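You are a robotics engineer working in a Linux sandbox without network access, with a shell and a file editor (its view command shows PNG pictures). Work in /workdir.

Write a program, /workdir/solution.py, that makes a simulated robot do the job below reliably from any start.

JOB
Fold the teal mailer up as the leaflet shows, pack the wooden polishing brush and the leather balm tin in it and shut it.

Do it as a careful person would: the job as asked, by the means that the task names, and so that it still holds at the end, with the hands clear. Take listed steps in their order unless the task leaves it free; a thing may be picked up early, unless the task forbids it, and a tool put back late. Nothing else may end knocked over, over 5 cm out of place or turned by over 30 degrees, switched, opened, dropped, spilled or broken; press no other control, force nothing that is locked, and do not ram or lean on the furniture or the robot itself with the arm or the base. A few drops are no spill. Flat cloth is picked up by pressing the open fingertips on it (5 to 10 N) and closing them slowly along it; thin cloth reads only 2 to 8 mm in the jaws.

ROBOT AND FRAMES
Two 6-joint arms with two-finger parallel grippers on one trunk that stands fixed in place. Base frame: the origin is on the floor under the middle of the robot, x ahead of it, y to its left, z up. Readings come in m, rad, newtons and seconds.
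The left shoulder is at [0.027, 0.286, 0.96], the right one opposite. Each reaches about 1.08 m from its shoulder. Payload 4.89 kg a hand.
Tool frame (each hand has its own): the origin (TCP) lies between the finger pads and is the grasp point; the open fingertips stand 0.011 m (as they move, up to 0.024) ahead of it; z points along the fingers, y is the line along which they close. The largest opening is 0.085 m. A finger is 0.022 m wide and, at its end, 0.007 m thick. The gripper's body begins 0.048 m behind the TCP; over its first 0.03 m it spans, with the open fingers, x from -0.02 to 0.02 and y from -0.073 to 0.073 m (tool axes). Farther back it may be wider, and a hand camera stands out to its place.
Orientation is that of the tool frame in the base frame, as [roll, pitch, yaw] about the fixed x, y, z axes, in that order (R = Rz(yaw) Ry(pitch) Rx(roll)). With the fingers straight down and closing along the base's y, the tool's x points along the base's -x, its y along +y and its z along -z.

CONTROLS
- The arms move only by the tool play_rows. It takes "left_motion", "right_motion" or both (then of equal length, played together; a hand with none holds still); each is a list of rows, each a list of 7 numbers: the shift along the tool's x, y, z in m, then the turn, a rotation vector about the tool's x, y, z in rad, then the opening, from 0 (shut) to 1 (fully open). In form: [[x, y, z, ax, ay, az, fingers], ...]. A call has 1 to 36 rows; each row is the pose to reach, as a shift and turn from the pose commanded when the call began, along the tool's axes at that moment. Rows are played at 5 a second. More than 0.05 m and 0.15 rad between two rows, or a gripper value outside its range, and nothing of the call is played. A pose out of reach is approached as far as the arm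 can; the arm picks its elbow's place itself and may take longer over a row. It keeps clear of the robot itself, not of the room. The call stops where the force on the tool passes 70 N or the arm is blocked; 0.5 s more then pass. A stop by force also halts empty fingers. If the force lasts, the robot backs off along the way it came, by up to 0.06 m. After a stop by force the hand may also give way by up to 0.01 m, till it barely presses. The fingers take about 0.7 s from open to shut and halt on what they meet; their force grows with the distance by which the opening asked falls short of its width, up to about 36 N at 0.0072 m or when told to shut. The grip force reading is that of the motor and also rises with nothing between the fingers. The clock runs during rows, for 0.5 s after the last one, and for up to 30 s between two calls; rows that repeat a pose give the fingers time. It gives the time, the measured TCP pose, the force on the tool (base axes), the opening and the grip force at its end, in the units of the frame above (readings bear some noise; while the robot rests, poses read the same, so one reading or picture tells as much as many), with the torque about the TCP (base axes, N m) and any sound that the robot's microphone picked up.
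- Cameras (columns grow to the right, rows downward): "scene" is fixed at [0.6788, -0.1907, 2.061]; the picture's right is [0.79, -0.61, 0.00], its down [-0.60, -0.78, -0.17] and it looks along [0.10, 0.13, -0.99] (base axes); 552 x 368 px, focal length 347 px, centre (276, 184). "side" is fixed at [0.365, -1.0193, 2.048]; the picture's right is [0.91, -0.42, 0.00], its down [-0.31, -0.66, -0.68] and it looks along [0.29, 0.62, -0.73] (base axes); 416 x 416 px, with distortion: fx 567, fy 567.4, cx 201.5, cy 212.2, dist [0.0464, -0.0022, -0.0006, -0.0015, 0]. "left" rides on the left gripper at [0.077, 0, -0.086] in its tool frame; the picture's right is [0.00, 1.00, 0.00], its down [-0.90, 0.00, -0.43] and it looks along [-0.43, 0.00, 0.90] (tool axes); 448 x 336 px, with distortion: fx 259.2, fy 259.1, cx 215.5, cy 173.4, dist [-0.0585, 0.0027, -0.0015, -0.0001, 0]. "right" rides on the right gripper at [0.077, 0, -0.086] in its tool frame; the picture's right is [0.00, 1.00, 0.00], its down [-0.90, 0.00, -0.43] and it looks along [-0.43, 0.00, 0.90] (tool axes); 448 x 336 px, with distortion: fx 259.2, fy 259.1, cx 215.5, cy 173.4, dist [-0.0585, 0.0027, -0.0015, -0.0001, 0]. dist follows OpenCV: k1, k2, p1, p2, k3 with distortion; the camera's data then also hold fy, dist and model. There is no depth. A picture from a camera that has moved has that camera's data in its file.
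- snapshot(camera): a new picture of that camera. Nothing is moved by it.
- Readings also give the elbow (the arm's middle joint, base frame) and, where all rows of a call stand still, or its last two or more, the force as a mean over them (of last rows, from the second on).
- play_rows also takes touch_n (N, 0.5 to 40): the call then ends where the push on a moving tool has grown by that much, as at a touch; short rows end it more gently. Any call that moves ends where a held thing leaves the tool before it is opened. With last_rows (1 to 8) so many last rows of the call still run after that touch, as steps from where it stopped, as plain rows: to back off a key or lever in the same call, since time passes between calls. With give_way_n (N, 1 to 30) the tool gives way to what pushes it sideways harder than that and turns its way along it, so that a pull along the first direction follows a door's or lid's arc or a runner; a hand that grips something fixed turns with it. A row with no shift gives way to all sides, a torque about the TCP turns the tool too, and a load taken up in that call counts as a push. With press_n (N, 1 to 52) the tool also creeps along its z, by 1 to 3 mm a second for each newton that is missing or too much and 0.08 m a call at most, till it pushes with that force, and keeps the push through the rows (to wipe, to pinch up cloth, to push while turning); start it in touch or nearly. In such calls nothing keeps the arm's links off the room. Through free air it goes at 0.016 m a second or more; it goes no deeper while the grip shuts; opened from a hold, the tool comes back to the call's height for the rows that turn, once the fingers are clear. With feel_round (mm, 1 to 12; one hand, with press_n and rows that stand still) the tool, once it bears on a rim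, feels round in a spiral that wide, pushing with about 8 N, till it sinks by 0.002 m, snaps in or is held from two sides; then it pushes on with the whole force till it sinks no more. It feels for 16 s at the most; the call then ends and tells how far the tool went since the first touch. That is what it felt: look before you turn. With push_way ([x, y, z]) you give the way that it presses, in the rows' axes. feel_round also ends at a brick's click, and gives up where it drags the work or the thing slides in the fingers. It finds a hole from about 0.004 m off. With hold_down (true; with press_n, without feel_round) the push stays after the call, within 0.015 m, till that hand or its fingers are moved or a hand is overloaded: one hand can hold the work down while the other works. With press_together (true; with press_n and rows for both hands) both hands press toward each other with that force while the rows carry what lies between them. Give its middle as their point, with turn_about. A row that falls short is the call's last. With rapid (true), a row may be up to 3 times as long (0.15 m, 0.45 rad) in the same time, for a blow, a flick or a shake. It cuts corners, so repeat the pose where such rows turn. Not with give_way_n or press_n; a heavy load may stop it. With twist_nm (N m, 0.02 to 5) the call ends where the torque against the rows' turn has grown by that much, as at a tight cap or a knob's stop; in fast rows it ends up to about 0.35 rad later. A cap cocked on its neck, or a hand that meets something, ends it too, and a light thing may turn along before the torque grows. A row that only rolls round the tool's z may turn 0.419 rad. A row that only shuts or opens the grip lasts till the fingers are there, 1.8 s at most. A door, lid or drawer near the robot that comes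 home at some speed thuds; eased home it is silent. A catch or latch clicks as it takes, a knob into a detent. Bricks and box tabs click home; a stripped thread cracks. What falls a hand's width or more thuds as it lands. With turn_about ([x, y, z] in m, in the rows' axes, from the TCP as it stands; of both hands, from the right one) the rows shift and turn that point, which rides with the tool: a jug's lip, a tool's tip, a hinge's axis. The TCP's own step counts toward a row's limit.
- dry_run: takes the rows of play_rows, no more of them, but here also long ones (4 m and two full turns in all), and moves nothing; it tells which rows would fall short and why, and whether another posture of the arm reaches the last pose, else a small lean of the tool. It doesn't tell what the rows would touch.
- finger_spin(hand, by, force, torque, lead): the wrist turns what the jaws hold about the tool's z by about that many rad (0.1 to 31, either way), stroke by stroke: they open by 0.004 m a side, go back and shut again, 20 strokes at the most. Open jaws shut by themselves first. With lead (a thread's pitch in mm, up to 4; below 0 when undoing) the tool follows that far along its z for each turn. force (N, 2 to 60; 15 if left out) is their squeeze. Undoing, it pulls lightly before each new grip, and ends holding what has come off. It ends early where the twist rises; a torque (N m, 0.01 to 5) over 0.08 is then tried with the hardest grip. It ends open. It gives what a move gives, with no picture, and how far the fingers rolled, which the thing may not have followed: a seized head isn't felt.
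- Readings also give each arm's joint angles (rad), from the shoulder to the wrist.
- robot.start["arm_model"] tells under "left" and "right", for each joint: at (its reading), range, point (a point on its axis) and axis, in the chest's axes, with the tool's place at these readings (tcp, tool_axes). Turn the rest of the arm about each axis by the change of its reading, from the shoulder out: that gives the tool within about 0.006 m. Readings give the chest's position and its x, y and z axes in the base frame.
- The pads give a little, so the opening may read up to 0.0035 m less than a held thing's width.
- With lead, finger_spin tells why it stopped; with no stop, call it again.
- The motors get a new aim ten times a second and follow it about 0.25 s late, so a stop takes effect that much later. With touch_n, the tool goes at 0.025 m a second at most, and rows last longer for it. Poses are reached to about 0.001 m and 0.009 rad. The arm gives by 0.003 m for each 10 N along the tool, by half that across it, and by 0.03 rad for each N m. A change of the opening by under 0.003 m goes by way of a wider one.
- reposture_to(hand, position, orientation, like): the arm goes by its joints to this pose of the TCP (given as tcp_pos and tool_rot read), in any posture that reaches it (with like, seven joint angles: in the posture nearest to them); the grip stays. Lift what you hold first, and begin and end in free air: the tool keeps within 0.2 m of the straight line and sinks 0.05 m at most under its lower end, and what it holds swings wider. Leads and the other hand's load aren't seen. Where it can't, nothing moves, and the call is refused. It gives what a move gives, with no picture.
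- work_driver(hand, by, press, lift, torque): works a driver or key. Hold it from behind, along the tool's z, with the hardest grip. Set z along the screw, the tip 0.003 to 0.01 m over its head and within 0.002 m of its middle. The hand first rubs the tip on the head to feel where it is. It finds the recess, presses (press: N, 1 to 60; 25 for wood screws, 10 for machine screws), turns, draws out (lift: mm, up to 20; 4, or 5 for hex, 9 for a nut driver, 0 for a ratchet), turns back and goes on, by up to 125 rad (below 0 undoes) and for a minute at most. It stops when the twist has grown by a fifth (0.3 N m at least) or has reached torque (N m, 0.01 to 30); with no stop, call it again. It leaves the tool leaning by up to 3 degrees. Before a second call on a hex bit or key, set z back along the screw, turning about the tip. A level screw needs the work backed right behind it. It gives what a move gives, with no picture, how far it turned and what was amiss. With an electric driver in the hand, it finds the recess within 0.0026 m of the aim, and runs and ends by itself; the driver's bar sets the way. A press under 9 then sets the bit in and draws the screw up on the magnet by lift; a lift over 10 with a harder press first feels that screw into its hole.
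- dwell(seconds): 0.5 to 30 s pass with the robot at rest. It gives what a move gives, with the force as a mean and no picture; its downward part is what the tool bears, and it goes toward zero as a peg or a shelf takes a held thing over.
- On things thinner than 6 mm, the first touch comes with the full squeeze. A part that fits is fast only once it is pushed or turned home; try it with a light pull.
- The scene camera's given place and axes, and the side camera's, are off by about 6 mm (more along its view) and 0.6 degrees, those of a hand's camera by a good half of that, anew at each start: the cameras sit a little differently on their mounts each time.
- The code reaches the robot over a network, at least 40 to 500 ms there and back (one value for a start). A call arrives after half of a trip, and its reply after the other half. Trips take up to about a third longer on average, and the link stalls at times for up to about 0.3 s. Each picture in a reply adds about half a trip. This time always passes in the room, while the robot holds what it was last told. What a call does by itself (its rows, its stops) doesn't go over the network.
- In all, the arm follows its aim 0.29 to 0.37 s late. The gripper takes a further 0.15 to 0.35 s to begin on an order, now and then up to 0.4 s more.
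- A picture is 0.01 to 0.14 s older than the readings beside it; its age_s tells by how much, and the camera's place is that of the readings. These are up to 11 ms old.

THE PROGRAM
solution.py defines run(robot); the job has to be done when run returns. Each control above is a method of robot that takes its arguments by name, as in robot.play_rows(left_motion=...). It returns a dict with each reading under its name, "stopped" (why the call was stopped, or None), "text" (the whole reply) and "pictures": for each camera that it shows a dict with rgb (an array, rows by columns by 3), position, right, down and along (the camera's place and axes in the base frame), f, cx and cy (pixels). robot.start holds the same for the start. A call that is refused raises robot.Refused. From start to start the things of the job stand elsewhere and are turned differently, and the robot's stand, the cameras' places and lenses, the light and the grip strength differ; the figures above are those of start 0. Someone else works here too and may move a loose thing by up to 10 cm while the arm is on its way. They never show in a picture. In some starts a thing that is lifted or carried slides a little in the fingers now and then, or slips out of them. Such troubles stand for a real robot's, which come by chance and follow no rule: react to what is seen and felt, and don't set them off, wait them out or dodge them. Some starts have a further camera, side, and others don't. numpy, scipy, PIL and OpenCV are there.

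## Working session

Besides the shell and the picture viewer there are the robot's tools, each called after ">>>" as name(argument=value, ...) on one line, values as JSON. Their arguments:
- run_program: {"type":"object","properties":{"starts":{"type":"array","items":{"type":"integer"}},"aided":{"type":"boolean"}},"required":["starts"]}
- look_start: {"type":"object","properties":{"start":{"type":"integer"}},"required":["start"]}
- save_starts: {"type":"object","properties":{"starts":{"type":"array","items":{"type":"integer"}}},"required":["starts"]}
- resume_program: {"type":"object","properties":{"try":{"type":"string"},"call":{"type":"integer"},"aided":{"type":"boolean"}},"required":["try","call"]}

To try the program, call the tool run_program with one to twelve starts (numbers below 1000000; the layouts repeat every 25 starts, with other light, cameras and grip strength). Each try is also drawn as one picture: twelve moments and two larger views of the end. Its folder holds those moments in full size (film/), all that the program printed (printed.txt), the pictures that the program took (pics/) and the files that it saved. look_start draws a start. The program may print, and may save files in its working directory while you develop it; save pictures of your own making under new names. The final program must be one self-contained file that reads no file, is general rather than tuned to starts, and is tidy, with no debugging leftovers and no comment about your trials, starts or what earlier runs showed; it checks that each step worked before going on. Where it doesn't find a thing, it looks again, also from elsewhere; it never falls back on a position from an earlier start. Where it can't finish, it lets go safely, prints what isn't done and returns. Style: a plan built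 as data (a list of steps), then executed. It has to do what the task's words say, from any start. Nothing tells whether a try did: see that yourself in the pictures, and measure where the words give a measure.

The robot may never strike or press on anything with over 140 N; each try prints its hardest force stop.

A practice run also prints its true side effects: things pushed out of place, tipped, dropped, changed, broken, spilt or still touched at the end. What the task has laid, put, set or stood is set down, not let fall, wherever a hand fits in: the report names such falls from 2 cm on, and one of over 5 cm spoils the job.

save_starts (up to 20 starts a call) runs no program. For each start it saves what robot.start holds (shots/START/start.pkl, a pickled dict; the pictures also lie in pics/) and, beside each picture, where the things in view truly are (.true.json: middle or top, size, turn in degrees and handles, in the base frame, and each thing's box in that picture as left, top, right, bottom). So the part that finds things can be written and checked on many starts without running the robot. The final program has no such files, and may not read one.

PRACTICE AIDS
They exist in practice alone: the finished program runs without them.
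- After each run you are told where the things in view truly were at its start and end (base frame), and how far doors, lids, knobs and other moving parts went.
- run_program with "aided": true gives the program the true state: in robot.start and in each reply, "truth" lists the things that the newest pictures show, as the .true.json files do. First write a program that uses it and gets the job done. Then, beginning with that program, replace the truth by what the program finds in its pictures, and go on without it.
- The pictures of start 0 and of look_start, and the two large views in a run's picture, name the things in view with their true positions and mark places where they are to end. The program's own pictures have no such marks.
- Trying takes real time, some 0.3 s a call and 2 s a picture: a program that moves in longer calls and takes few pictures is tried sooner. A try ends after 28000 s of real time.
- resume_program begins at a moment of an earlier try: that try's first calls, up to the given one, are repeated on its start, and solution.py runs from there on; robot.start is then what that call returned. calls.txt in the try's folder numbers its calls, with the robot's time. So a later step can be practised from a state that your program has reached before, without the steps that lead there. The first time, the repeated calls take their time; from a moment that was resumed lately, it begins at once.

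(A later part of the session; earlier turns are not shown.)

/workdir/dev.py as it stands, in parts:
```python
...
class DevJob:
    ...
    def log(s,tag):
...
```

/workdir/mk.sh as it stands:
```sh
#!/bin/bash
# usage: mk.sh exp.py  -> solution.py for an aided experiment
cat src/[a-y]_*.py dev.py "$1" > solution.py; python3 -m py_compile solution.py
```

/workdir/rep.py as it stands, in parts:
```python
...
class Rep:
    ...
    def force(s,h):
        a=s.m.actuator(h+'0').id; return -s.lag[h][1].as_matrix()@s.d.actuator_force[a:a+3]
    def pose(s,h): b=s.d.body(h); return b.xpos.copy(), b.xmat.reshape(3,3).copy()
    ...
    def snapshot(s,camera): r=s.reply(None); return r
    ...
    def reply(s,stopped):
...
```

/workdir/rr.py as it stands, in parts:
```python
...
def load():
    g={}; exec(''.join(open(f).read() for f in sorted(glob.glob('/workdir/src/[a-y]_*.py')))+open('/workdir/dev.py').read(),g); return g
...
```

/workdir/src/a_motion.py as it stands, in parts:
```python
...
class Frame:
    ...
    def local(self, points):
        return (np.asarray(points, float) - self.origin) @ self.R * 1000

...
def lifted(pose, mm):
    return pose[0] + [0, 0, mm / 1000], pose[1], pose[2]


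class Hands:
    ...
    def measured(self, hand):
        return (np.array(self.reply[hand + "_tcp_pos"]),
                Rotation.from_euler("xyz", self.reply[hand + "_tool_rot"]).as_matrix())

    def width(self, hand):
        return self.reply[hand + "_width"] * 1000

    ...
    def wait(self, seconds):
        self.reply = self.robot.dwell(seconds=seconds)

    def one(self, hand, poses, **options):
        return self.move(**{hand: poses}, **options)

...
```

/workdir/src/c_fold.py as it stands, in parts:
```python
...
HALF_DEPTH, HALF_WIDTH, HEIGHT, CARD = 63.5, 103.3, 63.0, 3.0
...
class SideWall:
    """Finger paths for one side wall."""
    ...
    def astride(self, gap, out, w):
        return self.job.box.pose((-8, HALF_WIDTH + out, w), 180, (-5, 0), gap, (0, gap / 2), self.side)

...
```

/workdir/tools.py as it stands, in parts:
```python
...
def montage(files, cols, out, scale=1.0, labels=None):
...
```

```bash
cd /workdir; cat rep.py; cat tr.py; cat rr.py; cat tools.py
```

```text
"""My own rough model of the cell (measured dimensions), for designing motions."""
import numpy as np, mujoco, cv2, pickle, copy
from scipy.spatial.transform import Rotation as Rot
from kin import load
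TZ=0.82
def sym(P): return P+[(u,-v) for u,v in P]
EAR=[(67,100),(67,155),(71,159.5),(109,159.5),(122,136),(124.5,100)]
WING=[(128,91.5),(130,100),(135,111.5),(150,128),(165,138),(182,146),(225,146),(243,91.5)]
def fl(P,su=1,sv=1): return [(u*su,v*sv) for u,v in P]
# name: parent, pivot(u,v), axis, polygon, crease length
PAN={'front wall':('base',(-63.5,0),(0,1,0),sym([(-63.5,100),(-127,100)]),200),
 'back wall':('base',(63.5,0),(0,-1,0),sym([(63.5,100),(126.5,100)]),200),
 'lid':('back wall',(126.5,0),(0,-1,0),sym([(126.5,91.5),(250.3,91.5)]),183),
 'tuck flap':('lid',(250.3,0),(0,-1,0),sym([(250.3,87.5),(290,87.5),(302,82),(307.5,70)]),175)}
for n,s in (('left',1),('right',-1)):
    PAN[n+' front ear']=('front wall',(-96,99.9*s),(s,0,0),fl(EAR,-1,s),58)
    PAN[n+' back ear']=('back wall',(96,99.9*s),(s,0,0),fl(EAR,1,s),58)
    PAN[n+' lid wing']=('lid',(187,91.5*s),(s,0,0),fl(WING,1,s),115)
    PAN[n+' outer wall']=('base',(0,103.3*s),(s,0,0),fl([(-65,103.3),(65,103.3),(65,166.2),(-65,166.2)],1,s),130)
    PAN[n+' wall top']=(n+' outer wall',(0,166.2*s),(s,0,0),fl([(-61,166.2),(61,166.2),(61,172.9),(-61,172.9)],1,s),122)
    PAN[n+' inner wall']=(n+' wall top',(0,172.9*s),(s,0,0),fl([(-61,172.9),(61,172.9),(58,233.3),(-58,233.3)],1,s),122)
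def S(a): return ' '.join(f'{x:.6g}' for x in np.ravel(a))
def build(box,brush,tin,muf,mut,muc):
    meshes=[]
    def mesh(V): meshes.append(f'<mesh name="m{len(meshes)}" vertex="{S(np.array(V)/1000)}"/>'); return f'm{len(meshes)-1}'
    def body(n):
        par,pv,ax,P,L=PAN[n]; pp=(0,0) if par=='base' else PAN[par][1]
        m=mesh([(u-pv[0],v-pv[1],z) for u,v in P for z in (-1.45,1.45)])
        x=f'<body name="{n}" pos="{S(np.r_[np.subtract(pv,pp),0]/1000)}"><joint name="{n}" axis="{S(ax)}" range="-1.5 {1.61 if 'inner' in n or 'top' in n else 3.05}" armature="{L*2e-7}" damping="{L*1.5e-5}"/><geom name="{n}" class="card" type="mesh" mesh="{m}"/>'
        return x+''.join(body(k) for k in PAN if PAN[k][0]==n)+'</body>'
    def hand(h):
        x=f'<body name="{h}_t" mocap="true"><site name="{h}_t"/></body><body name="{h}" gravcomp="1"><joint type="free" name="{h}" /><inertial pos="0 0 0" mass="2" diaginertia=".01 .01 .01"/><site name="{h}"/>'
        m=mesh([(a*x_,b*y_,z) for x_,y_,z in ((14,15,-48),(20,42,-85),(30,37,-100)) for a in (1,-1) for b in (1,-1)])
        x+=f'<body name="{h}b"><geom mass="1e-6" name="{h} palm" class="h" type="mesh" mesh="{m}"/><geom mass="1e-6" name="{h} wrist" class="h" type="cylinder" size=".038 .1" pos="0 0 -.2"/>'
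        x+=f'<geom mass="1e-6" name="{h} camera" class="h" type="box" size=".014 .018 .014" pos=".083 0 -.097" euler="0 -0.44 0"/><geom mass="1e-6" name="{h} bracket" class="h" type="capsule" size=".006" fromto=".035 0 -.12 .075 0 -.102"/><geom mass="1e-6" name="{h} block" class="h" type="box" size=".012 .018 .019" pos="-.044 0 -.099"/></body>'
        for s in (1,-1):
            m=mesh([(a*w,s*y,z) for y,z,w in ((-1,38.4,7.5),(5.5,38.4,7.5),(5.5,6,13.5),(24,-4,13.5),(18,-12,13.5),(-6,-5,13.5),(-1,7,13.5)) for a in (1,-1)])
            x+=f'<body name="{h}{s}" gravcomp="1"><joint name="{h}{s}y" type="slide" axis="0 {s} 0" armature=".5"/><joint name="{h}{s}z" type="slide" axis="0 0 1" armature=".5"/><geom mass=".05" name="{h} pad{s}" class="h" rgba=".7 .7 .7 1" type="box" size=".011 .0034 .01875" pos="0 {s*-.0041} .02565"/><geom mass=".05" name="{h} foll{s}" class="h" type="mesh" mesh="{m}"/></body>'
            for nm,py,pz,sz,ps in (('link',13.2,-77.5,'.0195 .0055 .03','0 0 .028'),('coup',0,0,'.013 .006 .03','0 0 .025')):
                x+=f'<body name="{h}{s}{nm}" pos="0 {s*py/1000} {pz/1000}"><geom name="{h} {nm}{s}" class="h" type="box" size="{sz}" pos="{ps}" mass="1e-6"/></body>'
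        x+='</body>'
        for i in range(4): x+=f'<body name="{h}a{i}" mocap="true"><geom name="{h} arm{i}" type="capsule" size="{[.055,.04,.04,.04][i]} {[.21,.196,.085,.07][i]}" contype="0" conaffinity="0" group="1" rgba=".6 .7 .8 1"/></body>'
        return x
    act=''
    for h in ('left','right'):
        for i,(k,c) in enumerate(((3000,160),(3000,160),(2200,130),(33,1.1),(33,1.1),(33,1.1))):
            act+=f'<position name="{h}{i}" site="{h}" refsite="{h}_t" gear="{S(np.eye(6)[i])}" kp="{k}" kv="{c}"/>'
        for s in (1,-1): act+=f'<position name="{h}{s}y" joint="{h}{s}y" kp="10000" kv="120" forcerange="-36 36"/><position name="{h}{s}z" joint="{h}{s}z" kp="40000" kv="250"/>'
    q=lambda a:S([np.cos(a/2),0,0,np.sin(a/2)])
    W=f'''<geom name="table" type="box" size=".4 .9 .02" pos="0.992 0 {TZ-.02}" rgba=".3 .3 .3 1" friction="{mut}" priority="1" contype="7" conaffinity="7"/><geom type="plane" size="3 3 1" rgba=".6 .55 .5 1"/>
<body name="base" pos="{box[0]} {box[1]} {TZ+.0015}" quat="{q(box[2])}"><freejoint name="base"/><geom name="base" class="card" type="box" size=".0635 .1033 .00145"/>{''.join(body(k) for k in PAN if PAN[k][0]=='base')}</body>
<body name="brush" pos="{brush[0]} {brush[1]} {TZ+.0146}" quat="{q(brush[2])}"><freejoint name="brush"/><geom name="brush" type="box" size=".055 .016 .0145" mass=".05" rgba=".8 .55 .3 1"/></body>
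<body name="tin" pos="{tin[0]} {tin[1]} {TZ+.0121}"><freejoint name="tin"/><geom name="tin" type="cylinder" size=".027 .012" mass=".06" rgba=".1 .4 .15 1"/></body>{hand('left')}{hand('right')}'''
    eq=''.join(f'<connect name="{n}" body1="{n} inner wall" body2="base" anchor="0 {s*.0604} 0" active="false" solref=".01 1"/>' for n,s in (('left',1),('right',-1)))
    ex=''.join(f'<exclude body1="{h}1" body2="{h}-1"/>' for h in ('left','right'))
    return f'''<mujoco><compiler angle="radian"/><option timestep="0.001" integrator="implicitfast" cone="elliptic" impratio="10"/>
<default><geom solref=".004 1" solimp=".95 .99 .001" friction="{muc}"/><default class="card"><geom density="170" rgba=".2 .65 .6 1"/></default><default class="h"><geom rgba=".25 .25 .3 1" friction="{muf}" priority="2"/></default></default>
<asset>{''.join(meshes)}</asset><worldbody>{W}</worldbody><equality>{eq}</equality><contact>{ex}</contact><actuator>{act}</actuator></mujoco>'''
H=('left','right')
class Refused(Exception): pass
class Rep:
    Refused=Refused
    def __init__(s,box=(0.689,-0.041,0.035),brush=(0.834,-0.378,0),tin=(0.765,0.296),muf=0.7,mut=0.4,muc=0.4,plateau=1.0,verbose=True):
        s.m=m=mujoco.MjModel.from_xml_string(build(box,brush,tin,muf,mut,muc)); s.d=d=mujoco.MjData(m)
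        s.arm=load(); s.q={h:s.arm[h].at.copy() for h in H}; s.plateau=plateau; s.verbose=verbose
        s.names=list(PAN); s.j=np.array([m.joint(n).id for n in PAN]); s.qa=m.jnt_qposadr[s.j]; s.L=np.array([PAN[n][4] for n in PAN])/1000
        s.mx=np.zeros(len(PAN)); s.set=np.zeros(len(PAN)); s.cmd={}; s.lag={}; s.g={}; s.gt={}; s.hold={h:None for h in H}; s.frames=[]; s.rec=None; s.lock={h:False for h in H}
        for i,n in enumerate(('left','right')): m.eq_data[i,3:6]=[0,(.0966,-.0966)[i],.0025]
        for h,p in (('left',[0.55,0.2,1.1]),('right',[0.55,-0.25,1.1])):
            R=np.diag([-1.,1,-1]); s.cmd[h]=(np.array(p),R); s.lag[h]=(np.array(p),Rot.from_matrix(R)); s.g[h]=s.gt[h]=1.0
            a=m.joint(h).qposadr[0]; d.qpos[a:a+7]=np.r_[p,0,0,1,0]
            for k in (1,-1): d.joint(f'{h}{k}y').qpos=.05; d.joint(f'{h}{k}z').qpos=-.0334
        s.stat={}; s.warn=set(); s.tick({h:s.cmd[h] for h in H}); s.start=s.reply(None); s.start['arm_model']=pickle.load(open('/workdir/shots/0/start.pkl','rb'))['arm_model']
    def force(s,h):
        a=s.m.actuator(h+'0').id; return -s.lag[h][1].as_matrix()@s.d.actuator_force[a:a+3]
    def pose(s,h): b=s.d.body(h); return b.xpos.copy(), b.xmat.reshape(3,3).copy()
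    def tick(s,aim,dt=0.01):
        m,d=s.m,s.d
        for h in H:
            p,R=aim[h]; p0,r0=s.lag[h]; k=dt/0.1
            s.lag[h]=(p0+(p-p0)*k, r0*Rot.from_rotvec((r0.inv()*Rot.from_matrix(R)).as_rotvec()*k))
            i=m.body(h+'_t').mocapid[0]; d.mocap_pos[i]=s.lag[h][0]; d.mocap_quat[i]=s.lag[h][1].as_quat(scalar_first=True)
            s.g[h]+=np.clip(s.gt[h]-s.g[h],-dt/0.7,dt/0.7)
            for k in (1,-1):
                y=d.joint(f'{h}{k}y').qpos[0]; Ly=np.clip(y-.0132,-.01,.038); z=-.0775+np.sqrt(.0575**2-Ly**2)
                d.actuator(f'{h}{k}y').ctrl=.0075+s.g[h]*.0425; d.actuator(f'{h}{k}z').ctrl=z
                a=np.arcsin(Ly/.0575); m.body(f'{h}{k}link').quat=[np.cos(a/2),-k*np.sin(a/2),0,0]
                th=.7-a-.13; e=np.array([.0306+.0318*np.cos(th),-.0835+.0318*np.sin(th)]); f=np.array([y+.018,z-.0065]); a=np.arctan2(*(f-e))
                b=m.body(f'{h}{k}coup'); b.pos=[0,k*e[0],e[1]]; b.quat=[np.cos(a/2),-k*np.sin(a/2),0,0]
        q=d.qpos[s.qa]; s.mx=np.maximum(s.mx,q); s.set=np.maximum(s.set,0.53*(s.mx-np.radians(9))); s.set+=np.maximum(0,.59*q*(q>.3)-s.set)*dt/2.5; rest=s.set
        m.qpos_spring[s.qa]=rest; m.jnt_stiffness[s.j]=s.L*np.minimum(3.8,s.plateau/np.maximum(.47*s.mx+.08,1e-3))
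        mujoco.mj_step(m,d,10)
        for i,h in enumerate(H):
            if not s.lock[h]:
                b=d.body(h+' inner wall'); c=d.body('base')
                e=c.xmat.reshape(3,3).T@(b.xpos+b.xmat.reshape(3,3)@m.eq_data[i,:3]-c.xpos)-m.eq_data[i,3:6]
                if np.linalg.norm(e)<.002: s.lock[h]=True; d.eq_active[i]=1; s.sound.append('click')
        n=round(d.time*100)
        if n%5==0:
            f=np.zeros(6); acc={}
            for i in range(d.ncon):
                c=d.contact[i]; a,b=m.geom(c.geom1).name,m.geom(c.geom2).name
                ha,hb=m.geom_priority[c.geom1]==2,m.geom_priority[c.geom2]==2
                if ha or hb:
                    if hb: a,b=b,a
                    mujoco.mj_contactForce(m,d,i,f); k=a.rstrip('-1')+'>'+b; acc[k]=acc.get(k,0)+f[0]
            for k,v in acc.items(): s.stat[k]=max(s.stat.get(k,0),v)
        if n%20==0: s.arms()
        if s.rec and n%s.rec==0: s.keep()
    sound=[]
    def arms(s):
        seg={}
        for h in H:
            p,R=s.lag[h][0],s.lag[h][1].as_matrix(); q,e=s.arm[h].ik(p,R,s.q[h],it=12); s.q[h]=q
            if e>.002: s.warn.add(h+' out of reach')
            if abs(np.sin(q[5]))<.2: s.warn.add(h+' wrist singular')
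            if q[3]<.25: s.warn.add(h+' stretched')
            _,_,P,A=s.arm[h].fk(q); o=P[3]-P[2]; o=A[2]*(o@A[2])
            u=(P[4]-P[3])/np.linalg.norm(P[4]-P[3]); w=(P[5]-P[4])/np.linalg.norm(P[5]-P[4])
            seg[h]=[(P[1],P[2],.055),(P[2]+o,P[3],.04),(P[3]-u*.03,P[4]+u*.01,.04),(P[4]-w*.04,P[5],.04),(P[5]-R[:,2]*.02,p-R[:,2]*.12,.04),(p-R[:,2]*.06+R[:,1]*.045,p-R[:,2]*.06-R[:,1]*.045,.025),(p-R[:,2]*.06,p,.02),(p+R@[.083,0,-.097],p+R@[.04,0,-.12],.02)]
            for i in range(4):
                a,b,_=seg[h][i]; k=s.m.body(f'{h}a{i}').mocapid[0]; s.d.mocap_pos[k]=(a+b)/2; qq=np.zeros(4); mujoco.mju_quatZ2Vec(qq,b-a); s.d.mocap_quat[k]=qq
                if min(a[2],b[2])-.045<TZ and max(a[0],b[0])>.55: s.warn.add(f'{h} arm{i} near table')
        t=np.linspace(0,1,12)[:,None]
        pts={h:(np.concatenate([a+(b-a)*t for a,b,r in seg[h]]),np.repeat([r for a,b,r in seg[h]],12)) for h in H}
        Dm=np.linalg.norm(pts['left'][0][:,None]-pts['right'][0][None],axis=2)-pts['left'][1][:,None]-pts['right'][1][None]
        s.gap=min(getattr(s,'gap',9),Dm.min())
    def play_rows(s,left_motion=None,right_motion=None,touch_n=None,press_n=None,push_way=(0,0,1),hold_down=False,**kw):
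        M={h:np.array(r,float) for h,r in zip(H,(left_motion,right_motion)) if r is not None}; c0=dict(s.cmd); s.sound=[]; stopped=None
        dur=np.full(len(next(iter(M.values()))),0.2); assert len(dur)<=36
        for h,r in M.items():
            s.hold[h]=None; r=M[h]=np.r_[[np.r_[np.zeros(6),s.gt[h]]],r]; dp=np.linalg.norm(np.diff(r[:,:3],axis=0),axis=1)
            rv=(Rot.from_rotvec(r[:-1,3:6]).inv()*Rot.from_rotvec(r[1:,3:6])).as_rotvec(); da=np.linalg.norm(rv,axis=1); roll=np.linalg.norm(rv[:,:2],axis=1)<1e-3
            k=3 if kw.get('rapid') else 1
            if dp.max()>.05*k+1e-9 or (da>np.where(roll,.419,.15*k)).any(): raise Refused(f'row too long {dp.max()} {da.max()}')
            if touch_n: dur=np.maximum(dur,dp/.025)
            dur=np.where((dp<1e-6)&(da<1e-6),np.maximum(dur,np.abs(np.diff(r[:,6]))*.7+.3*(np.diff(r[:,6])!=0)),dur)
        f0={h:s.force(h) for h in M}; creep={h:0. for h in M}; off={h:np.zeros(3) for h in M}
        def creeping():
            for h in M if press_n else ():
                w=c0[h][1]@np.array(push_way,float); w/=np.linalg.norm(w); f=-s.force(h)@w
                off[h]=off[h]+w*np.clip((press_n-f)*.0012,-.02,.02)*.01
        for i,T in enumerate(dur):
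            n=int(round(T/.01))
            for k in range(1,n+1):
                creeping()
                for h,r in M.items():
                    x=r[i]+(r[i+1]-r[i])*k/n; ra,rb=Rot.from_rotvec(r[i,3:6]),Rot.from_rotvec(r[i+1,3:6])
                    s.cmd[h]=(c0[h][0]+c0[h][1]@x[:3]+off[h],c0[h][1]@(ra*Rot.from_rotvec((ra.inv()*rb).as_rotvec()*k/n)).as_matrix()); s.gt[h]=r[i+1,6] if k>=15 or i and r[i,6]==r[i+1,6] else s.gt[h]
                s.tick(s.cmd)
                for h in M:
                    if np.linalg.norm(s.force(h))>70: stopped='force'
                    if touch_n and np.linalg.norm(s.force(h)-f0[h])>touch_n: stopped='the force on the tool changed by as much as was asked'
                if stopped: break
            if stopped:
                for h in M: s.cmd[h]=s.pose(h)
                break
        for k in range(65):
            if press_n and not stopped:
                o=dict(off); creeping()
                for h in M: s.cmd[h]=(s.cmd[h][0]+off[h]-o[h],s.cmd[h][1])
            s.tick(s.cmd)
        return s.reply(stopped)
    def dwell(s,seconds):
        for k in range(int(seconds*100)): s.tick(s.cmd)
        return s.reply(None)
    def snapshot(s,camera): r=s.reply(None); return r
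    def boxpose(s):
        b=s.d.body('base'); R=b.xmat.reshape(3,3); return b.xpos.copy(),np.arctan2(R[1,0],R[0,0]),np.degrees(np.arccos(min(1,R[2,2])))
    def reply(s,stopped):
        r={'stopped':stopped,'t':s.d.time,'text':' '.join(s.sound),'pictures':{}}
        for h in H:
            p,R=s.pose(h); r[h+'_tcp_pos']=p.tolist(); r[h+'_tool_rot']=Rot.from_matrix(R).as_euler('xyz').tolist(); r[h+'_contact_force']=s.force(h).round(1).tolist()
            r[h+'_width']=float(s.d.joint(h+'1y').qpos[0]+s.d.joint(h+'-1y').qpos[0]-.015); r[h+'_joint angles']=s.q[h].round(2).tolist(); r[h+'_grasp_force']=abs(float(s.d.actuator(h+'1y').force[0]))
        p,a,t=s.boxpose(); T=[dict(name='teal mailer',centre=p.round(4).tolist(),yaw=round(np.degrees(a)-90,1),tilt=round(t))]
        T+=[dict(name='teal mailer '+n,now=np.degrees(s.d.qpos[a])) for n,a in zip(PAN,s.qa)]
        for n,k,o in (('wooden polishing brush','brush',-90),('leather balm tin','tin',0)):
            b=s.d.body(k); T.append(dict(name=n,centre=b.xpos.round(4).tolist(),yaw=np.degrees(np.arctan2(b.xmat[3],b.xmat[0]))+o))
        r['truth']=T; return r
    def report(s):
        t='   contacts '+', '.join(f'{k}:{v:.0f}' for k,v in s.stat.items() if v>.3)+f' | gap {getattr(s,"gap",9)*1000:.0f} '+' '.join(s.warn); s.stat={}; s.warn=set(); s.gap=9; return t
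    def render(s,eye,at,W=330,Hh=270,f=520):
        m,d=s.m,s.d; mujoco.mj_forward(m,d); eye=np.array(eye,float); a=at-eye; a/=np.linalg.norm(a); r=np.cross(a,[0,0,1]); r/=np.linalg.norm(r); dn=np.cross(a,r)
        U,V=np.meshgrid(np.arange(W)-W/2,np.arange(Hh)-Hh/2); Dv=(a+U[...,None]*r/f+V[...,None]*dn/f).reshape(-1,3); Dv/=np.linalg.norm(Dv,axis=1)[:,None]
        g=np.zeros(len(Dv),np.int32); dist=np.zeros(len(Dv)); N=np.zeros(Dv.size)
        mujoco.mj_multiRay(m,d,eye,Dv.ravel(),np.array([1,s.showarms,0,0,0,0],np.uint8),1,-1,g,dist,N,len(Dv),1e6)
        N=N.reshape(-1,3); sh=.55+.3*np.abs(N@[.3,.5,.81])+.25*np.abs((N*Dv).sum(1)); im=(m.geom_rgba[g,:3]*sh[:,None]).reshape(Hh,W,3); g=g.reshape(Hh,W)
        e=(g!=np.roll(g,1,0))|(g!=np.roll(g,1,1)); im[e]*=.55
        return (np.clip(im[...,::-1],0,1)*255).astype(np.uint8)
    showarms=0
    views=[(-.45,.45,.5)]
    def keep(s,tag=''):
        c=s.boxpose()[0]+[0,0,.06]
        for v in s.views:
            im=s.render(c+v,c).copy(); cv2.putText(im,f'{s.d.time:.1f} {tag}',(3,14),0,.45,(0,255,255),1); s.frames.append(im)
    def sheet(s,cols=4,out='/workdir/v/m.png'):
        from tools import montage; montage(s.frames,cols,out); s.frames=[]
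import sys
from rr import *
g=load(); exec(open(sys.argv[1]).read(),g); r=Rep(box=(0.73,-0.089,0.02),muf=.6,mut=.5); r.views=[(-.6,.1,.35)]
g['run'](r)
import glob,pickle,copy,numpy as np,mujoco
from rep import Rep
def load():
    g={}; exec(''.join(open(f).read() for f in sorted(glob.glob('/workdir/src/[a-y]_*.py')))+open('/workdir/dev.py').read(),g); return g
def save(r,name):
    d={k:copy.deepcopy(getattr(r,k)) for k in ('mx','set','cmd','lag','g','gt','lock','q')}; d.update(qpos=r.d.qpos.copy(),eq=r.d.eq_active.copy(),t=r.d.time); pickle.dump(d,open(f'/workdir/v/{name}.pk','wb'))
def restore(name,**kw):
    r=Rep(**kw); d=pickle.load(open(f'/workdir/v/{name}.pk','rb')); r.d.qpos[:]=d.pop('qpos'); r.d.eq_active[:]=d.pop('eq'); r.d.time=d.pop('t'); r.d.qvel[:]=0
    for k,v in d.items(): setattr(r,k,v)
    am=r.start['arm_model']; r.start=r.dwell(.2); r.start['arm_model']=am; r.report(); return r
def job(r,g,pic=True):
    j=g['DevJob'](r); j.pic=pic
    for h in ('left','right'): j.hands.aim[h]=(*r.cmd[h],r.gt[h]*85)
    return j
import cv2, numpy as np, glob, sys
def montage(files, cols, out, scale=1.0, labels=None):
    ims=[cv2.imread(f) if isinstance(f,str) else f for f in files]
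    ims=[cv2.resize(i,None,fx=scale,fy=scale,interpolation=cv2.INTER_CUBIC if scale>1 else cv2.INTER_AREA) for i in ims]
    h=max(i.shape[0] for i in ims); w=max(i.shape[1] for i in ims)
    rows=(len(ims)+cols-1)//cols
    M=np.zeros((rows*h,cols*w,3),np.uint8)
    for k,i in enumerate(ims):
        r,c=divmod(k,cols); M[r*h:r*h+i.shape[0],c*w:c*w+i.shape[1]]=i
        if labels: cv2.putText(M,str(labels[k]),(c*w+3,r*h+14),0,0.5,(0,255,255),1)
    cv2.imwrite(out,M)
import json
def loadpic(f):
    c=json.load(open(f.replace('.png','.json'))); c['bgr']=cv2.imread(f); c['rgb']=c['bgr'][...,::-1]; return c
def project(c,P):
    P=np.asarray(P,float)-np.array(c['position'])
    z=P@np.array(c['along']); x=P@np.array(c['right'])/z; y=P@np.array(c['down'])/z
    if 'dist' in c:
        k1,k2,p1,p2,k3=c['dist']; r2=x*x+y*y; s=1+k1*r2+k2*r2**2+k3*r2**3
        x,y=x*s+2*p1*x*y+p2*(r2+2*x*x), y*s+p1*(r2+2*y*y)+2*p2*x*y
    return np.stack([c['cx']+c['f']*x,c['cy']+c.get('fy',c['f'])*y],-1)
```

```bash
cd /workdir; python3 -c "
import cv2
from tools import *
a=cv2.imread('runs/019_start0/pics/078_side.png'); print(a.shape)
b=cv2.imread('runs/019_start0/film/10_207s.png'); print(b.shape)
import glob
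for f in sorted(glob.glob('runs/019_start0/film/*.png')): print(f, cv2.imread(f).shape)
"; python3 - <<'E'
import pickle,json
d=json.load(open('/workdir/shots/0/pics/'+[f for f in __import__('os').listdir('/workdir/shots/0/pics') if 'scene' in f and 'true' in f][0]))
print(json.dumps(d)[:3500])
E
```

```text
(416, 416, 3)
(400, 640, 3)
runs/019_start0/film/00_0s.png (400, 640, 3)
runs/019_start0/film/01_19s.png (400, 640, 3)
runs/019_start0/film/02_29s.png (400, 640, 3)
runs/019_start0/film/03_52s.png (400, 640, 3)
runs/019_start0/film/04_66s.png (400, 640, 3)
runs/019_start0/film/05_87s.png (400, 640, 3)
runs/019_start0/film/06_99s.png (400, 640, 3)
runs/019_start0/film/07_124s.png (400, 640, 3)
runs/019_start0/film/08_140s.png (400, 640, 3)
runs/019_start0/film/09_186s.png (400, 640, 3)
runs/019_start0/film/10_207s.png (400, 640, 3)
runs/019_start0/film/11_226s.png (400, 640, 3)
{"time_s": 0.0, "things": [{"name": "teal mailer", "centre": [0.723, -0.018, 0.821], "size": [0.206, 0.128, 0.003], "yaw": -75.0, "tilt": 0, "foot_top_z": [0.82, 0.823], "box": [222, 164, 289, 227]}, {"name": "wooden polishing brush", "centre": [0.771, -0.364, 0.834], "size": [0.032, 0.11, 0.029], "yaw": -119.0, "tilt": 0, "foot_top_z": [0.82, 0.849], "box": [311, 258, 344, 272]}, {"name": "teal mailer inside", "top": [0.726, -0.017, 0.823], "size": [0.162, 0.101], "yaw": -75.0}, {"name": "leather balm tin", "centre": [0.752, 0.274, 0.832], "size": [0.054, 0.054, 0.024], "yaw": -93.0, "tilt": 0, "foot_top_z": [0.82, 0.843], "box": [205, 120, 220, 135]}, {"name": "teal mailer left front ear", "centre": [0.599, 0.083, 0.821], "handles": [[0.597, 0.106, 0.821]], "moves": "turns", "axis": [0.97, 0.25, 0.0], "pivot": [0.604, 0.054, 0.821], "now": -0.0, "shut_open": [90.0, 0.0], "box": [201, 184, 221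, 206]}, {"name": "teal mailer left inner wall", "centre": [0.671, 0.179, 0.821], "handles": [[0.665, 0.202, 0.821]], "moves": "turns", "axis": [0.97, 0.25, 0.0], "pivot": [0.679, 0.149, 0.821], "now": 0.0, "shut_open": [90.0, 0.0], "box": [195, 144, 228, 179]}, {"name": "teal mailer left wall top", "centre": [0.68, 0.146, 0.821], "moves": "turns", "axis": [0.97, 0.25, 0.0], "pivot": [0.681, 0.143, 0.821], "now": 0.0, "shut_open": [90.0, 0.0], "box": [207, 154, 229, 180]}, {"name": "teal mailer left outer wall", "centre": [0.688, 0.113, 0.821], "moves": "turns", "axis": [0.97, 0.25, 0.0], "pivot": [0.696, 0.082, 0.821], "now": 0.0, "shut_open": [90.0, 0.0], "box": [207, 154, 243, 192]}, {"name": "teal mailer front wall", "centre": [0.63, -0.042, 0.821], "moves": "turns", "axis": [-0.25, 0.97, 0.0], "pivot": [0.661, -0.034, 0.821], "now": 0.0, "shut_open": [90.0, 0.0], "box": [211, 193, 266, 241]}, {"name": "teal mailer left back ear", "centre": [0.781, 0.13, 0.821], "handles": [[0.771, 0.152, 0.821]], "moves": "turns", "axis": [0.97, 0.25, 0.0], "pivot": [0.79, 0.103, 0.821], "now": 0.0, "shut_open": [90.0, 0.0], "box": [233, 145, 254, 164]}, {"name": "teal mailer back wall", "centre": [0.815, 0.006, 0.821], "moves": "turns", "axis": [0.25, -0.97, 0.0], "pivot": [0.784, -0.002, 0.821], "now": -0.0, "shut_open": [90.0, 0.0], "box": [244, 151, 299, 198]}, {"name": "yellow polishing cloth", "centre": [0.741, -0.625, 0.842], "corners": [[0.726, -0.528, 0.821], [0.66, -0.684, 0.823], [0.773, -0.693, 0.849], [0.791, -0.587, 0.833]], "top_z": 0.889, "box": [347, 309, 393, 364]}, {"name": "teal mailer left lid wing", "centre": [0.878, 0.142, 0.821], "handles": [[0.885, 0.167, 0.821]], "moves": "turns", "axis": [0.97, 0.25, 0.0], "pivot": [0.881, 0.118, 0.821], "now": 0.0, "shut_open":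 [90.0, 0.0], "box": [253, 123, 276, 151]}]}
```

View /workdir/runs/019_start0/film/10_207s.png

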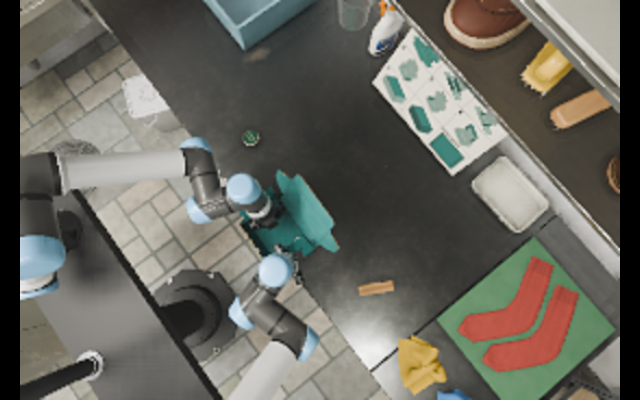

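```bash
cd /workdir; cat > e3.py <<'E'
def run(robot):
    j=DevJob(robot); H=j.hands; j.log('start')
    wall=SideWall(j,'left')
    def L(tag): j.log(tag); print('   grip',H.reply['left_grasp_force'],'torque',H.reply['left_wrist_torque'],'tcp',j.box.local(H.measured('left')[0]).round(1))
    for g,out,w in ((44,4,32),(36,3,30),(30,2.5,29),(24,2.5,28),(19,2.5,28),(14,2.5,28)):
        H.one('left',[wall.astride(g,out,w)]*2); L(f'g{g}')
    p,R,_=H.aim['left']; H.one('left',[(p,R,0)]); L('shut')
    H.one('left',[lifted((p,R,0),3)]*2); L('up3')
    H.wait(3); L('wait')
    p,R,g=H.aim['right']
    H.one('right',[(p,R,70),lifted((p,R,70),70)]); L('free')
    H.one('right',[j.box.pose((0,70,120),90,(0,25),0,side=-1),j.box.pose((0,10,40),90,(0,35),0,side=-1)]); L('look')
    robot.snapshot(camera='right'); robot.snapshot(camera='left')
    H.one('right',[j.box.pose((25,-30,20),90,(0,35),0,side=-1)]); L('look')
    robot.snapshot(camera='right')
E
./mk.sh e3.py
```

```text
(no output)
```

>>> resume_program(try="019_start0", call=49, aided=true)

```text
start 0: the program ran to its end; ended at 192 s after 16 calls; force stops 0; side effects: care box left side is still touched; care box left inner is still touched; care box lid is still touched; picture: runs/020_start0/film.png
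truly, at the start (base frame, m): teal mailer middle [0.723, -0.018, 0.821], turned -75.0 degrees; wooden polishing brush middle [0.771, -0.364, 0.834], turned -119.0 degrees; teal mailer inside top [0.726, -0.017, 0.823], turned -75.0 degrees; leather balm tin middle [0.752, 0.274, 0.832], turned -93.0 degrees; teal mailer left front ear middle [0.599, 0.083, 0.821], turned to -0.0 degrees (shut 90.0, open 0.0); teal mailer left inner wall middle [0.671, 0.179, 0.821], turned to 0.0 degrees (shut 90.0, open 0.0); teal mailer left wall top middle [0.68, 0.146, 0.821], turned to 0.0 degrees (shut 90.0, open 0.0); teal mailer left outer wall middle [0.688, 0.113, 0.821], turned to 0.0 degrees (shut 90.0, open 0.0); teal mailer front wall middle [0.63, -0.042, 0.821], turned to 0.0 degrees (shut 90.0, open 0.0); teal mailer left back ear middle [0.781, 0.13, 0.821], turned to 0.0 degrees (shut 90.0, open 0.0); teal mailer back wall middle [0.815, 0.006, 0.821], turned to -0.0 degrees (shut 90.0, open 0.0); yellow polishing cloth middle [0.741, -0.625, 0.842]; teal mailer left lid wing middle [0.878, 0.142, 0.821], turned to 0.0 degrees (shut 90.0, open 0.0)
truly, at the end (base frame, m): teal mailer middle [0.635, -0.044, 0.824], turned -89.0 degrees; wooden polishing brush middle [0.771, -0.364, 0.834], turned -119.0 degrees; teal mailer inside top [0.639, -0.044, 0.825], turned -89.0 degrees; leather balm tin middle [0.752, 0.274, 0.832], turned -93.0 degrees; teal mailer left wall top middle [0.635, 0.056, 0.888], turned to 68.0 degrees (shut 90.0, open 0.0); teal mailer left inner wall middle [0.634, 0.053, 0.859], turned to 112.0 degrees (shut 90.0, open 0.0); teal mailer left outer wall middle [0.634, 0.059, 0.856], turned to 90.0 degrees (shut 90.0, open 0.0);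 teal mailer left front ear middle [0.597, 0.055, 0.857], turned to 89.7 degrees (shut 90.0, open 0.0); teal mailer left back ear middle [0.673, 0.057, 0.857], turned to 89.7 degrees (shut 90.0, open 0.0); teal mailer back wall middle [0.704, -0.043, 0.853], turned to 83.2 degrees (shut 90.0, open 0.0); teal mailer front wall middle [0.571, -0.046, 0.857], turned to 87.4 degrees (shut 90.0, open 0.0); teal mailer lid middle [0.722, -0.043, 0.945], turned to -4.5 degrees (shut 90.0, open 0.0); teal mailer left lid wing middle [0.717, 0.073, 0.948], turned to 7.2 degrees (shut 90.0, open 0.0); teal mailer right back ear middle [0.679, -0.152, 0.855], turned to 71.9 degrees (shut 90.0, open 0.0); teal mailer right front ear middle [0.602, -0.15, 0.856], turned to 80.9 degrees (shut 90.0, open 0.0); teal mailer right outer wall middle [0.639, -0.179, 0.823], turned to 0.7 degrees (shut 90.0, open 0.0)
truly, parts that move: teal mailer left front ear turns from 90 (shut) to 0 (open) degrees: -0 at the start, -0 to 109.6 on the way, 89.7 at the end; teal mailer left inner wall turns from 90 (shut) to 0 (open) degrees: 0 at the start, 0 to 112 on the way, 112 at the end; teal mailer left wall top turns from 90 (shut) to 0 (open) degrees: 0 at the start, 0 to 73.3 on the way, 68 at the end; teal mailer left outer wall turns from 90 (shut) to 0 (open) degrees: 0 at the start, 0 to 95.9 on the way, 90 at the end; teal mailer front wall turns from 90 (shut) to 0 (open) degrees: 0 at the start, 0 to 92.1 on the way, 87.4 at the end; teal mailer left back ear turns from 90 (shut) to 0 (open) degrees: 0 at the start, 0 to 109.6 on the way, 89.7 at the end; teal mailer back wall turns from 90 (shut) to 0 (open) degrees: -0 at the start, -0 to 83.3 on the way, 83.2 at the end; teal mailer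 left lid wing turns from 90 (shut) to 0 (open) degrees: 0 at the start, 0 to 7.3 on the way, 7.2 at the end
start t=156 ([0, 0, 1], 0, 0) F=91 lfe=90 rfe=82 lbe=90 rbe=77 lo=90 lt=70 li=62 lw=7 L [0, -1, 2] R [-1, 0, 10] w 52 40 
g44 t=158 ([0, 0, 1], 0, 0) F=91 lfe=90 rfe=82 lbe=90 rbe=77 lo=90 lt=72 li=65 lw=7 L [-1, -2, 2] R [-2, 0, 10] w 45 40 
   grip 0.7 torque [-0.05, 0.04, -0.03] tcp [-9.6 85.  53.3]
g36 t=161 ([0, 0, 1], 0, 0) F=91 lfe=90 rfe=82 lbe=90 rbe=77 lo=89 lt=73 li=70 lw=7 L [-1, -1, 1] R [-2, -1, 10] w 39 40 
   grip 0.7 torque [-0.02, 0.02, 0.03] tcp [-9.7 87.7 52.4]
g30 t=162 ([0, 0, 1], 0, 0) F=91 lfe=90 rfe=82 lbe=90 rbe=77 lo=89 lt=73 li=78 lw=7 L [1, 0, 2] R [0, -1, 10] w 30 40 
   grip 1.2 torque [-0.03, -0.04, -0.07] tcp [-9.9 90.5 52.5]
g24 t=166 ([0, 0, 2], 0, 0) F=91 lfe=90 rfe=82 lbe=90 rbe=77 lo=89 lt=72 li=86 lw=7 L [1, 1, -1] R [-1, -1, 3] w 25 39 
   grip 1.4 torque [-0.04, 0.0, 0.01] tcp [-10.5  93.2  51.2]
g19 t=167 ([0, -1, 2], 0, 0) F=90 lfe=90 rfe=82 lbe=90 rbe=77 lo=89 lt=73 li=94 lw=7 L [1, -2, 0] R [1, 1, 3] w 18 39 
   grip 1.3 torque [-0.02, 0.01, 0.0] tcp [-10.6  95.5  52. ]
g14 t=170 ([0, 0, 2], 0, 0) F=90 lfe=90 rfe=80 lbe=90 rbe=75 lo=89 lt=72 li=100 lw=7 L [0, 0, 0] R [1, 0, 2] w 14 39 
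   grip 4.0 torque [-0.08, -0.06, -0.05] tcp [-9.5 98.2 52.8]
shut t=176 ([0, -1, 2], 0, 0) F=89 lfe=90 rfe=82 lbe=90 rbe=76 lo=90 lt=69 li=111 lw=7 L [0, 1, 0] R [0, 0, 3] w 9 40 
   grip 17.2 torque [0.01, 0.03, -0.12] tcp [-9.7 98.3 52.8]
up3 t=178 ([0, -1, 3], 0, 1) F=89 lfe=90 rfe=82 lbe=90 rbe=76 lo=90 lt=68 li=112 lw=7 L [-1, 0, 0] R [1, -1, 3] w 9 40 
   grip 17.0 torque [0.08, -0.01, -0.08] tcp [-10.1  98.3  54.9]
wait t=182 ([0, -1, 3], 0, 1) F=89 lfe=90 rfe=82 lbe=90 rbe=76 lo=90 lt=68 li=112 lw=7 L [0, 0, -1] R [0, 0, 3] w 9 40 
   grip 17.1 torque [0.08, -0.02, -0.07] tcp [-10.1  98.3  54.9]
free t=184 ([1, -1, 3], 0, 1) F=88 B=83 lfe=90 rfe=81 lbe=90 rbe=72 lo=90 lt=68 li=112 lw=7 L [0, 0, -1] R [-1, 0, 0] w 9 70 
   grip 17.0 torque [0.1, 0.01, -0.01] tcp [-10.   98.3  55. ]
look t=187 ([1, -1, 3], 0, 1) F=88 B=83 lfe=90 rfe=81 lbe=90 rbe=72 lo=90 lt=68 li=112 lw=7 L [0, 0, -1] R [-1, 1, 0] w 9 0 
   grip 17.5 torque [0.07, 0.02, -0.01] tcp [-9.9 98.5 55. ]
look t=191 ([6, 0, 4], 3, 1) F=87 B=83 Lid=-4 lfe=90 rfe=81 lbe=90 rbe=72 lo=90 lt=68 li=112 lw=7 L [4, 0, -2] R [-4, 0, 2] w 10 0 
   grip 36.2 torque [0.02, 0.13, 0.63] tcp [-9.5 99.3 54.7]
```

```bash
cd /workdir; ls runs/020_start0/pics; python3 -c "
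from tools import *
import glob
montage(sorted(glob.glob('runs/020_start0/pics/*.png'))[-3:],2,'v/m.png',1.3)"
```

```text
090_right.json
090_right.png
091_left.json
091_left.png
093_right.json
093_right.png
```

View /workdir/v/m.png

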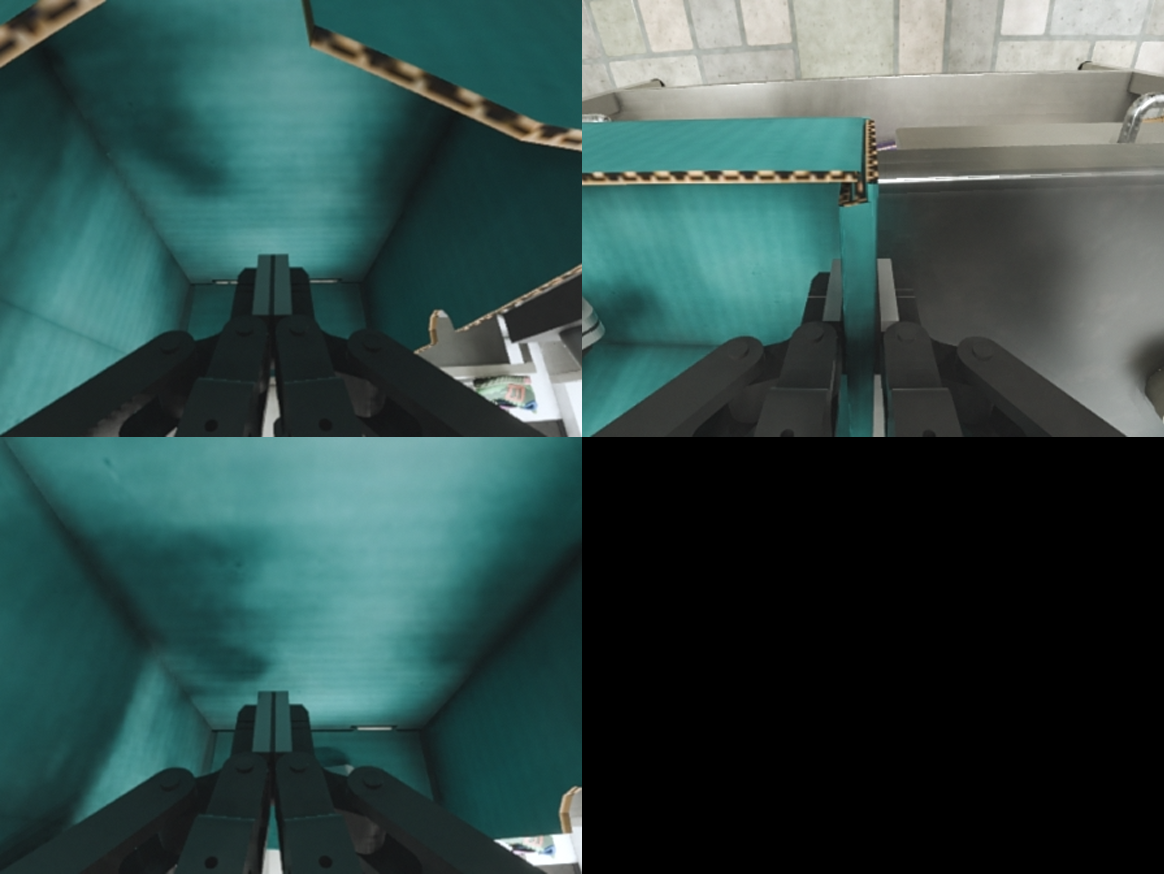

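```bash
cd /workdir; cat > e3.py <<'E'
def run(robot):
    j=DevJob(robot); H=j.hands; j.log('start')
    wall=SideWall(j,'left')
    def L(tag): j.log(tag); print('   grip',H.reply['left_grasp_force'],'tcp',j.box.local(H.measured('left')[0]).round(1))
    H.one('left',[wall.astride(g,3,w) for g,w in ((46,31),(40,28),(34,26),(28,24),(22,23),(16,22),(12,22),(12,21))]); L('pinch')
    p,R,_=H.aim['left']; H.one('left',[(p,R,0)]); L('shut')
    for d in (3,6,9): 
        if H.width('left')>12: H.one('left',[lifted((p,R,0),d)]*2); L(f'up{d}')
    p,R,_=H.aim['left']
    for d in (3,6,10,14): H.one('left',[lifted((p,R,0),-d)]*2); L(f'down{d}')
    H.one('left',[(p,R,40)]); L('open')
    H.one('left',[lifted((p,R,40),70)]); L('free')
    p,R,g=H.aim['right']
    H.one('right',[(p,R,70),lifted((p,R,70),70)]); L('free')
    H.wait(3); j.log('end!')
E
./mk.sh e3.py
```

```text
(no output)
```

>>> resume_program(try="019_start0", call=49, aided=true)

```text
start 0: the program ran to its end; ended at 189 s after 14 calls; force stops 0; side effects: none; picture: runs/021_start0/film.png
truly, at the start (base frame, m): teal mailer middle [0.723, -0.018, 0.821], turned -75.0 degrees; wooden polishing brush middle [0.771, -0.364, 0.834], turned -119.0 degrees; teal mailer inside top [0.726, -0.017, 0.823], turned -75.0 degrees; leather balm tin middle [0.752, 0.274, 0.832], turned -93.0 degrees; teal mailer left front ear middle [0.599, 0.083, 0.821], turned to -0.0 degrees (shut 90.0, open 0.0); teal mailer left inner wall middle [0.671, 0.179, 0.821], turned to 0.0 degrees (shut 90.0, open 0.0); teal mailer left wall top middle [0.68, 0.146, 0.821], turned to 0.0 degrees (shut 90.0, open 0.0); teal mailer left outer wall middle [0.688, 0.113, 0.821], turned to 0.0 degrees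 (shut 90.0, open 0.0); teal mailer front wall middle [0.63, -0.042, 0.821], turned to 0.0 degrees (shut 90.0, open 0.0); teal mailer left back ear middle [0.781, 0.13, 0.821], turned to 0.0 degrees (shut 90.0, open 0.0); teal mailer back wall middle [0.815, 0.006, 0.821], turned to -0.0 degrees (shut 90.0, open 0.0); yellow polishing cloth middle [0.741, -0.625, 0.842]; teal mailer left lid wing middle [0.878, 0.142, 0.821], turned to 0.0 degrees (shut 90.0, open 0.0)
truly, at the end (base frame, m): teal mailer middle [0.63, -0.033, 0.821], turned -94.0 degrees; wooden polishing brush middle [0.771, -0.364, 0.834], turned -119.0 degrees; teal mailer inside top [0.634, -0.034, 0.823], turned -94.0 degrees; leather balm tin middle [0.752, 0.274, 0.832], turned -93.0 degrees; teal mailer left inner wall middle [0.637, 0.078, 0.889], turned to 68.5 degrees (shut 90.0, open 0.0); teal mailer left wall top middle [0.639, 0.108, 0.875], turned to 38.3 degrees (shut 90.0, open 0.0); teal mailer left front ear middle [0.589, 0.075, 0.86], turned to 79.5 degrees (shut 90.0, open 0.0); teal mailer left outer wall middle [0.638, 0.089, 0.847], turned to 52.9 degrees (shut 90.0, open 0.0); teal mailer left back ear middle [0.685, 0.069, 0.86], turned to 79.4 degrees (shut 90.0, open 0.0); teal mailer right lid wing middle [0.733, -0.156, 0.939], turned to 0.0 degrees (shut 90.0, open 0.0); teal mailer right front ear middle [0.575, -0.138, 0.859], turned to 74.0 degrees (shut 90.0, open 0.0); teal mailer right back ear middle [0.674, -0.149, 0.859], turned to 64.0 degrees (shut 90.0, open 0.0); teal mailer left lid wing middle [0.745, 0.075, 0.941], turned to 7.2 degrees (shut 90.0, open 0.0); teal mailer front wall middle [0.555, -0.029, 0.851], turned to 69.5 degrees (shut 90.0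, open 0.0); teal mailer right outer wall middle [0.622, -0.168, 0.822], turned to 0.5 degrees (shut 90.0, open 0.0); teal mailer back wall middle [0.706, -0.038, 0.851], turned to 68.6 degrees (shut 90.0, open 0.0)
truly, parts that move: teal mailer left front ear turns from 90 (shut) to 0 (open) degrees: -0 at the start, -0 to 79.5 on the way, 79.5 at the end; teal mailer left inner wall turns from 90 (shut) to 0 (open) degrees: 0 at the start, 0 to 114.6 on the way, 68.5 at the end; teal mailer left wall top turns from 90 (shut) to 0 (open) degrees: 0 at the start, 0 to 69.8 on the way, 38.3 at the end; teal mailer left outer wall turns from 90 (shut) to 0 (open) degrees: 0 at the start, 0 to 90.3 on the way, 52.9 at the end; teal mailer front wall turns from 90 (shut) to 0 (open) degrees: 0 at the start, 0 to 91.3 on the way, 69.5 at the end; teal mailer left back ear turns from 90 (shut) to 0 (open) degrees: 0 at the start, 0 to 79.4 on the way, 79.4 at the end; teal mailer back wall turns from 90 (shut) to 0 (open) degrees: -0 at the start, -0 to 86.6 on the way, 68.6 at the end; teal mailer left lid wing turns from 90 (shut) to 0 (open) degrees: 0 at the start, 0 to 7.2 on the way, 7.2 at the end
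start t=156 ([0, 0, 1], 0, 0) F=91 B=87 rfe=82 rbe=77 lo=90 lt=70 li=62 lw=7 L [0, -1, 2] R [-1, 0, 10] w 52 40 
pinch t=164 ([1, 1, 1], 0, 0) F=89 B=84 rfe=81 rbe=75 lo=90 lt=65 li=110 lw=7 L [0, 0, 1] R [0, 0, 2] w 12 39 
   grip 0.8 tcp [-10.1  99.7  45.1]
shut t=170 ([1, 0, 2], 0, 0) F=89 B=84 rfe=82 rbe=76 lo=90 lt=65 li=115 lw=7 L [0, 1, 0] R [0, 0, 2] w 9 40 
   grip 19.0 tcp [-10.1  99.9  45.1]
down3 t=172 ([1, 0, 1], 0, 0) F=89 B=84 rfe=82 rbe=76 lo=90 lt=65 li=115 lw=7 L [-2, 1, 6] R [1, 0, 1] l[0, 0, 3] w 9 40 
   grip 18.4 tcp [-10.1  99.9  45. ]
down6 t=173 ([1, 0, 1], 0, 0) F=89 B=84 rfe=82 rbe=76 lo=90 lt=65 li=115 lw=7 L [-3, 2, 11] R [0, 0, 1] l[0, 0, 6] w 9 40 
   grip 18.6 tcp [-10.1  99.9  45. ]
down10 t=175 ([1, 0, 1], 0, 0) F=89 B=84 rfe=82 rbe=76 lo=90 lt=65 li=114 lw=7 L [-4, 4, 21] R [1, 1, 1] l[0, 0, 10] w 9 40 
   grip 18.3 tcp [-10.   99.8  45. ]
down14 t=177 ([1, 0, 1], 0, 0) F=89 B=84 rfe=82 rbe=76 lo=90 lt=66 li=114 lw=7 L [-3, 4, 27] R [0, -2, 2] l[0, 0, 13] w 9 40 
   grip 19.0 tcp [-10.4  99.6  43.8]
open t=179 ([0, 4, 1], 0, 0) F=87 B=84 rfe=80 rbe=74 lo=88 lt=56 li=100 lw=7 L [0, 0, 0] R [0, 0, 3] w 40 40 
   grip 0.7 tcp [-12.3  99.7  43.7]
free t=180 ([1, 10, 8], -2, 4) F=83 B=83 rfe=78 rbe=68 lo=68 ro=4 lt=39 li=70 lw=7 L [0, 0, 0] R [0, 0, 2] l[-1, 2, -1] w 40 40 
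   grip 0.0 tcp [-11.2 103.1 113.7]
free t=183 ([1, 11, 1], -2, 0) F=70 B=69 rfe=74 rbe=64 lo=53 lt=38 li=68 lw=7 L [0, 0, 0] R [0, 0, 0] l[-1, 2, -1] r[-2, 0, 0] w 40 70 
   grip 0.3 tcp [-11.2 102.8 113.7]
end! t=187 ([1, 11, 1], -2, 0) F=70 B=69 rfe=74 rbe=64 lo=53 lt=38 li=68 lw=7 L [0, 0, 0] R [0, 0, 0] l[-1, 2, -1] r[-2, 0, 0] w 40 70
```

```bash
cd /workdir; cat > e3.py <<'E'
def run(robot):
    j=DevJob(robot); H=j.hands; j.log('start')
    def at(g,u,w,lean,out=1.5): return j.box.pose((u,HALF_WIDTH+out,w),180,(lean,0),g,(0,g/2))
    def L(tag): j.log(tag); print('   grip',H.reply['left_grasp_force'],'tcp',j.box.local(H.measured('left')[0]).round(1),H.reply['left_wrist_torque'])
    H.one('left',[at(46,-4,32,-10,3),at(40,2,32,-16,3),at(33,8,32,-22,3),at(26,14,32,-28,2),at(19,20,33,-34),at(13,26,34,-40),at(8,26,34,-40),at(8,26,34,-40)]); L('pinch')
    for w in (28,24,20,16,12,8,4):
        H.one('left',[at(8,26,w,-40)]*2); L(f'w{w}')
        if H.force('left')[2]>28: break
    p,R,_=H.aim['left']
    H.one('left',[lifted((p,R,8),10),lifted((p,R,40),10)]); L('open')
    H.one('left',[lifted((p,R,40),80)]); L('free')
    p,R,g=H.aim['right']
    H.one('right',[(p,R,70),lifted((p,R,70),70)]); L('free')
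    H.wait(3); j.log('end!')
E
./mk.sh e3.py
```

```text
(no output)
```

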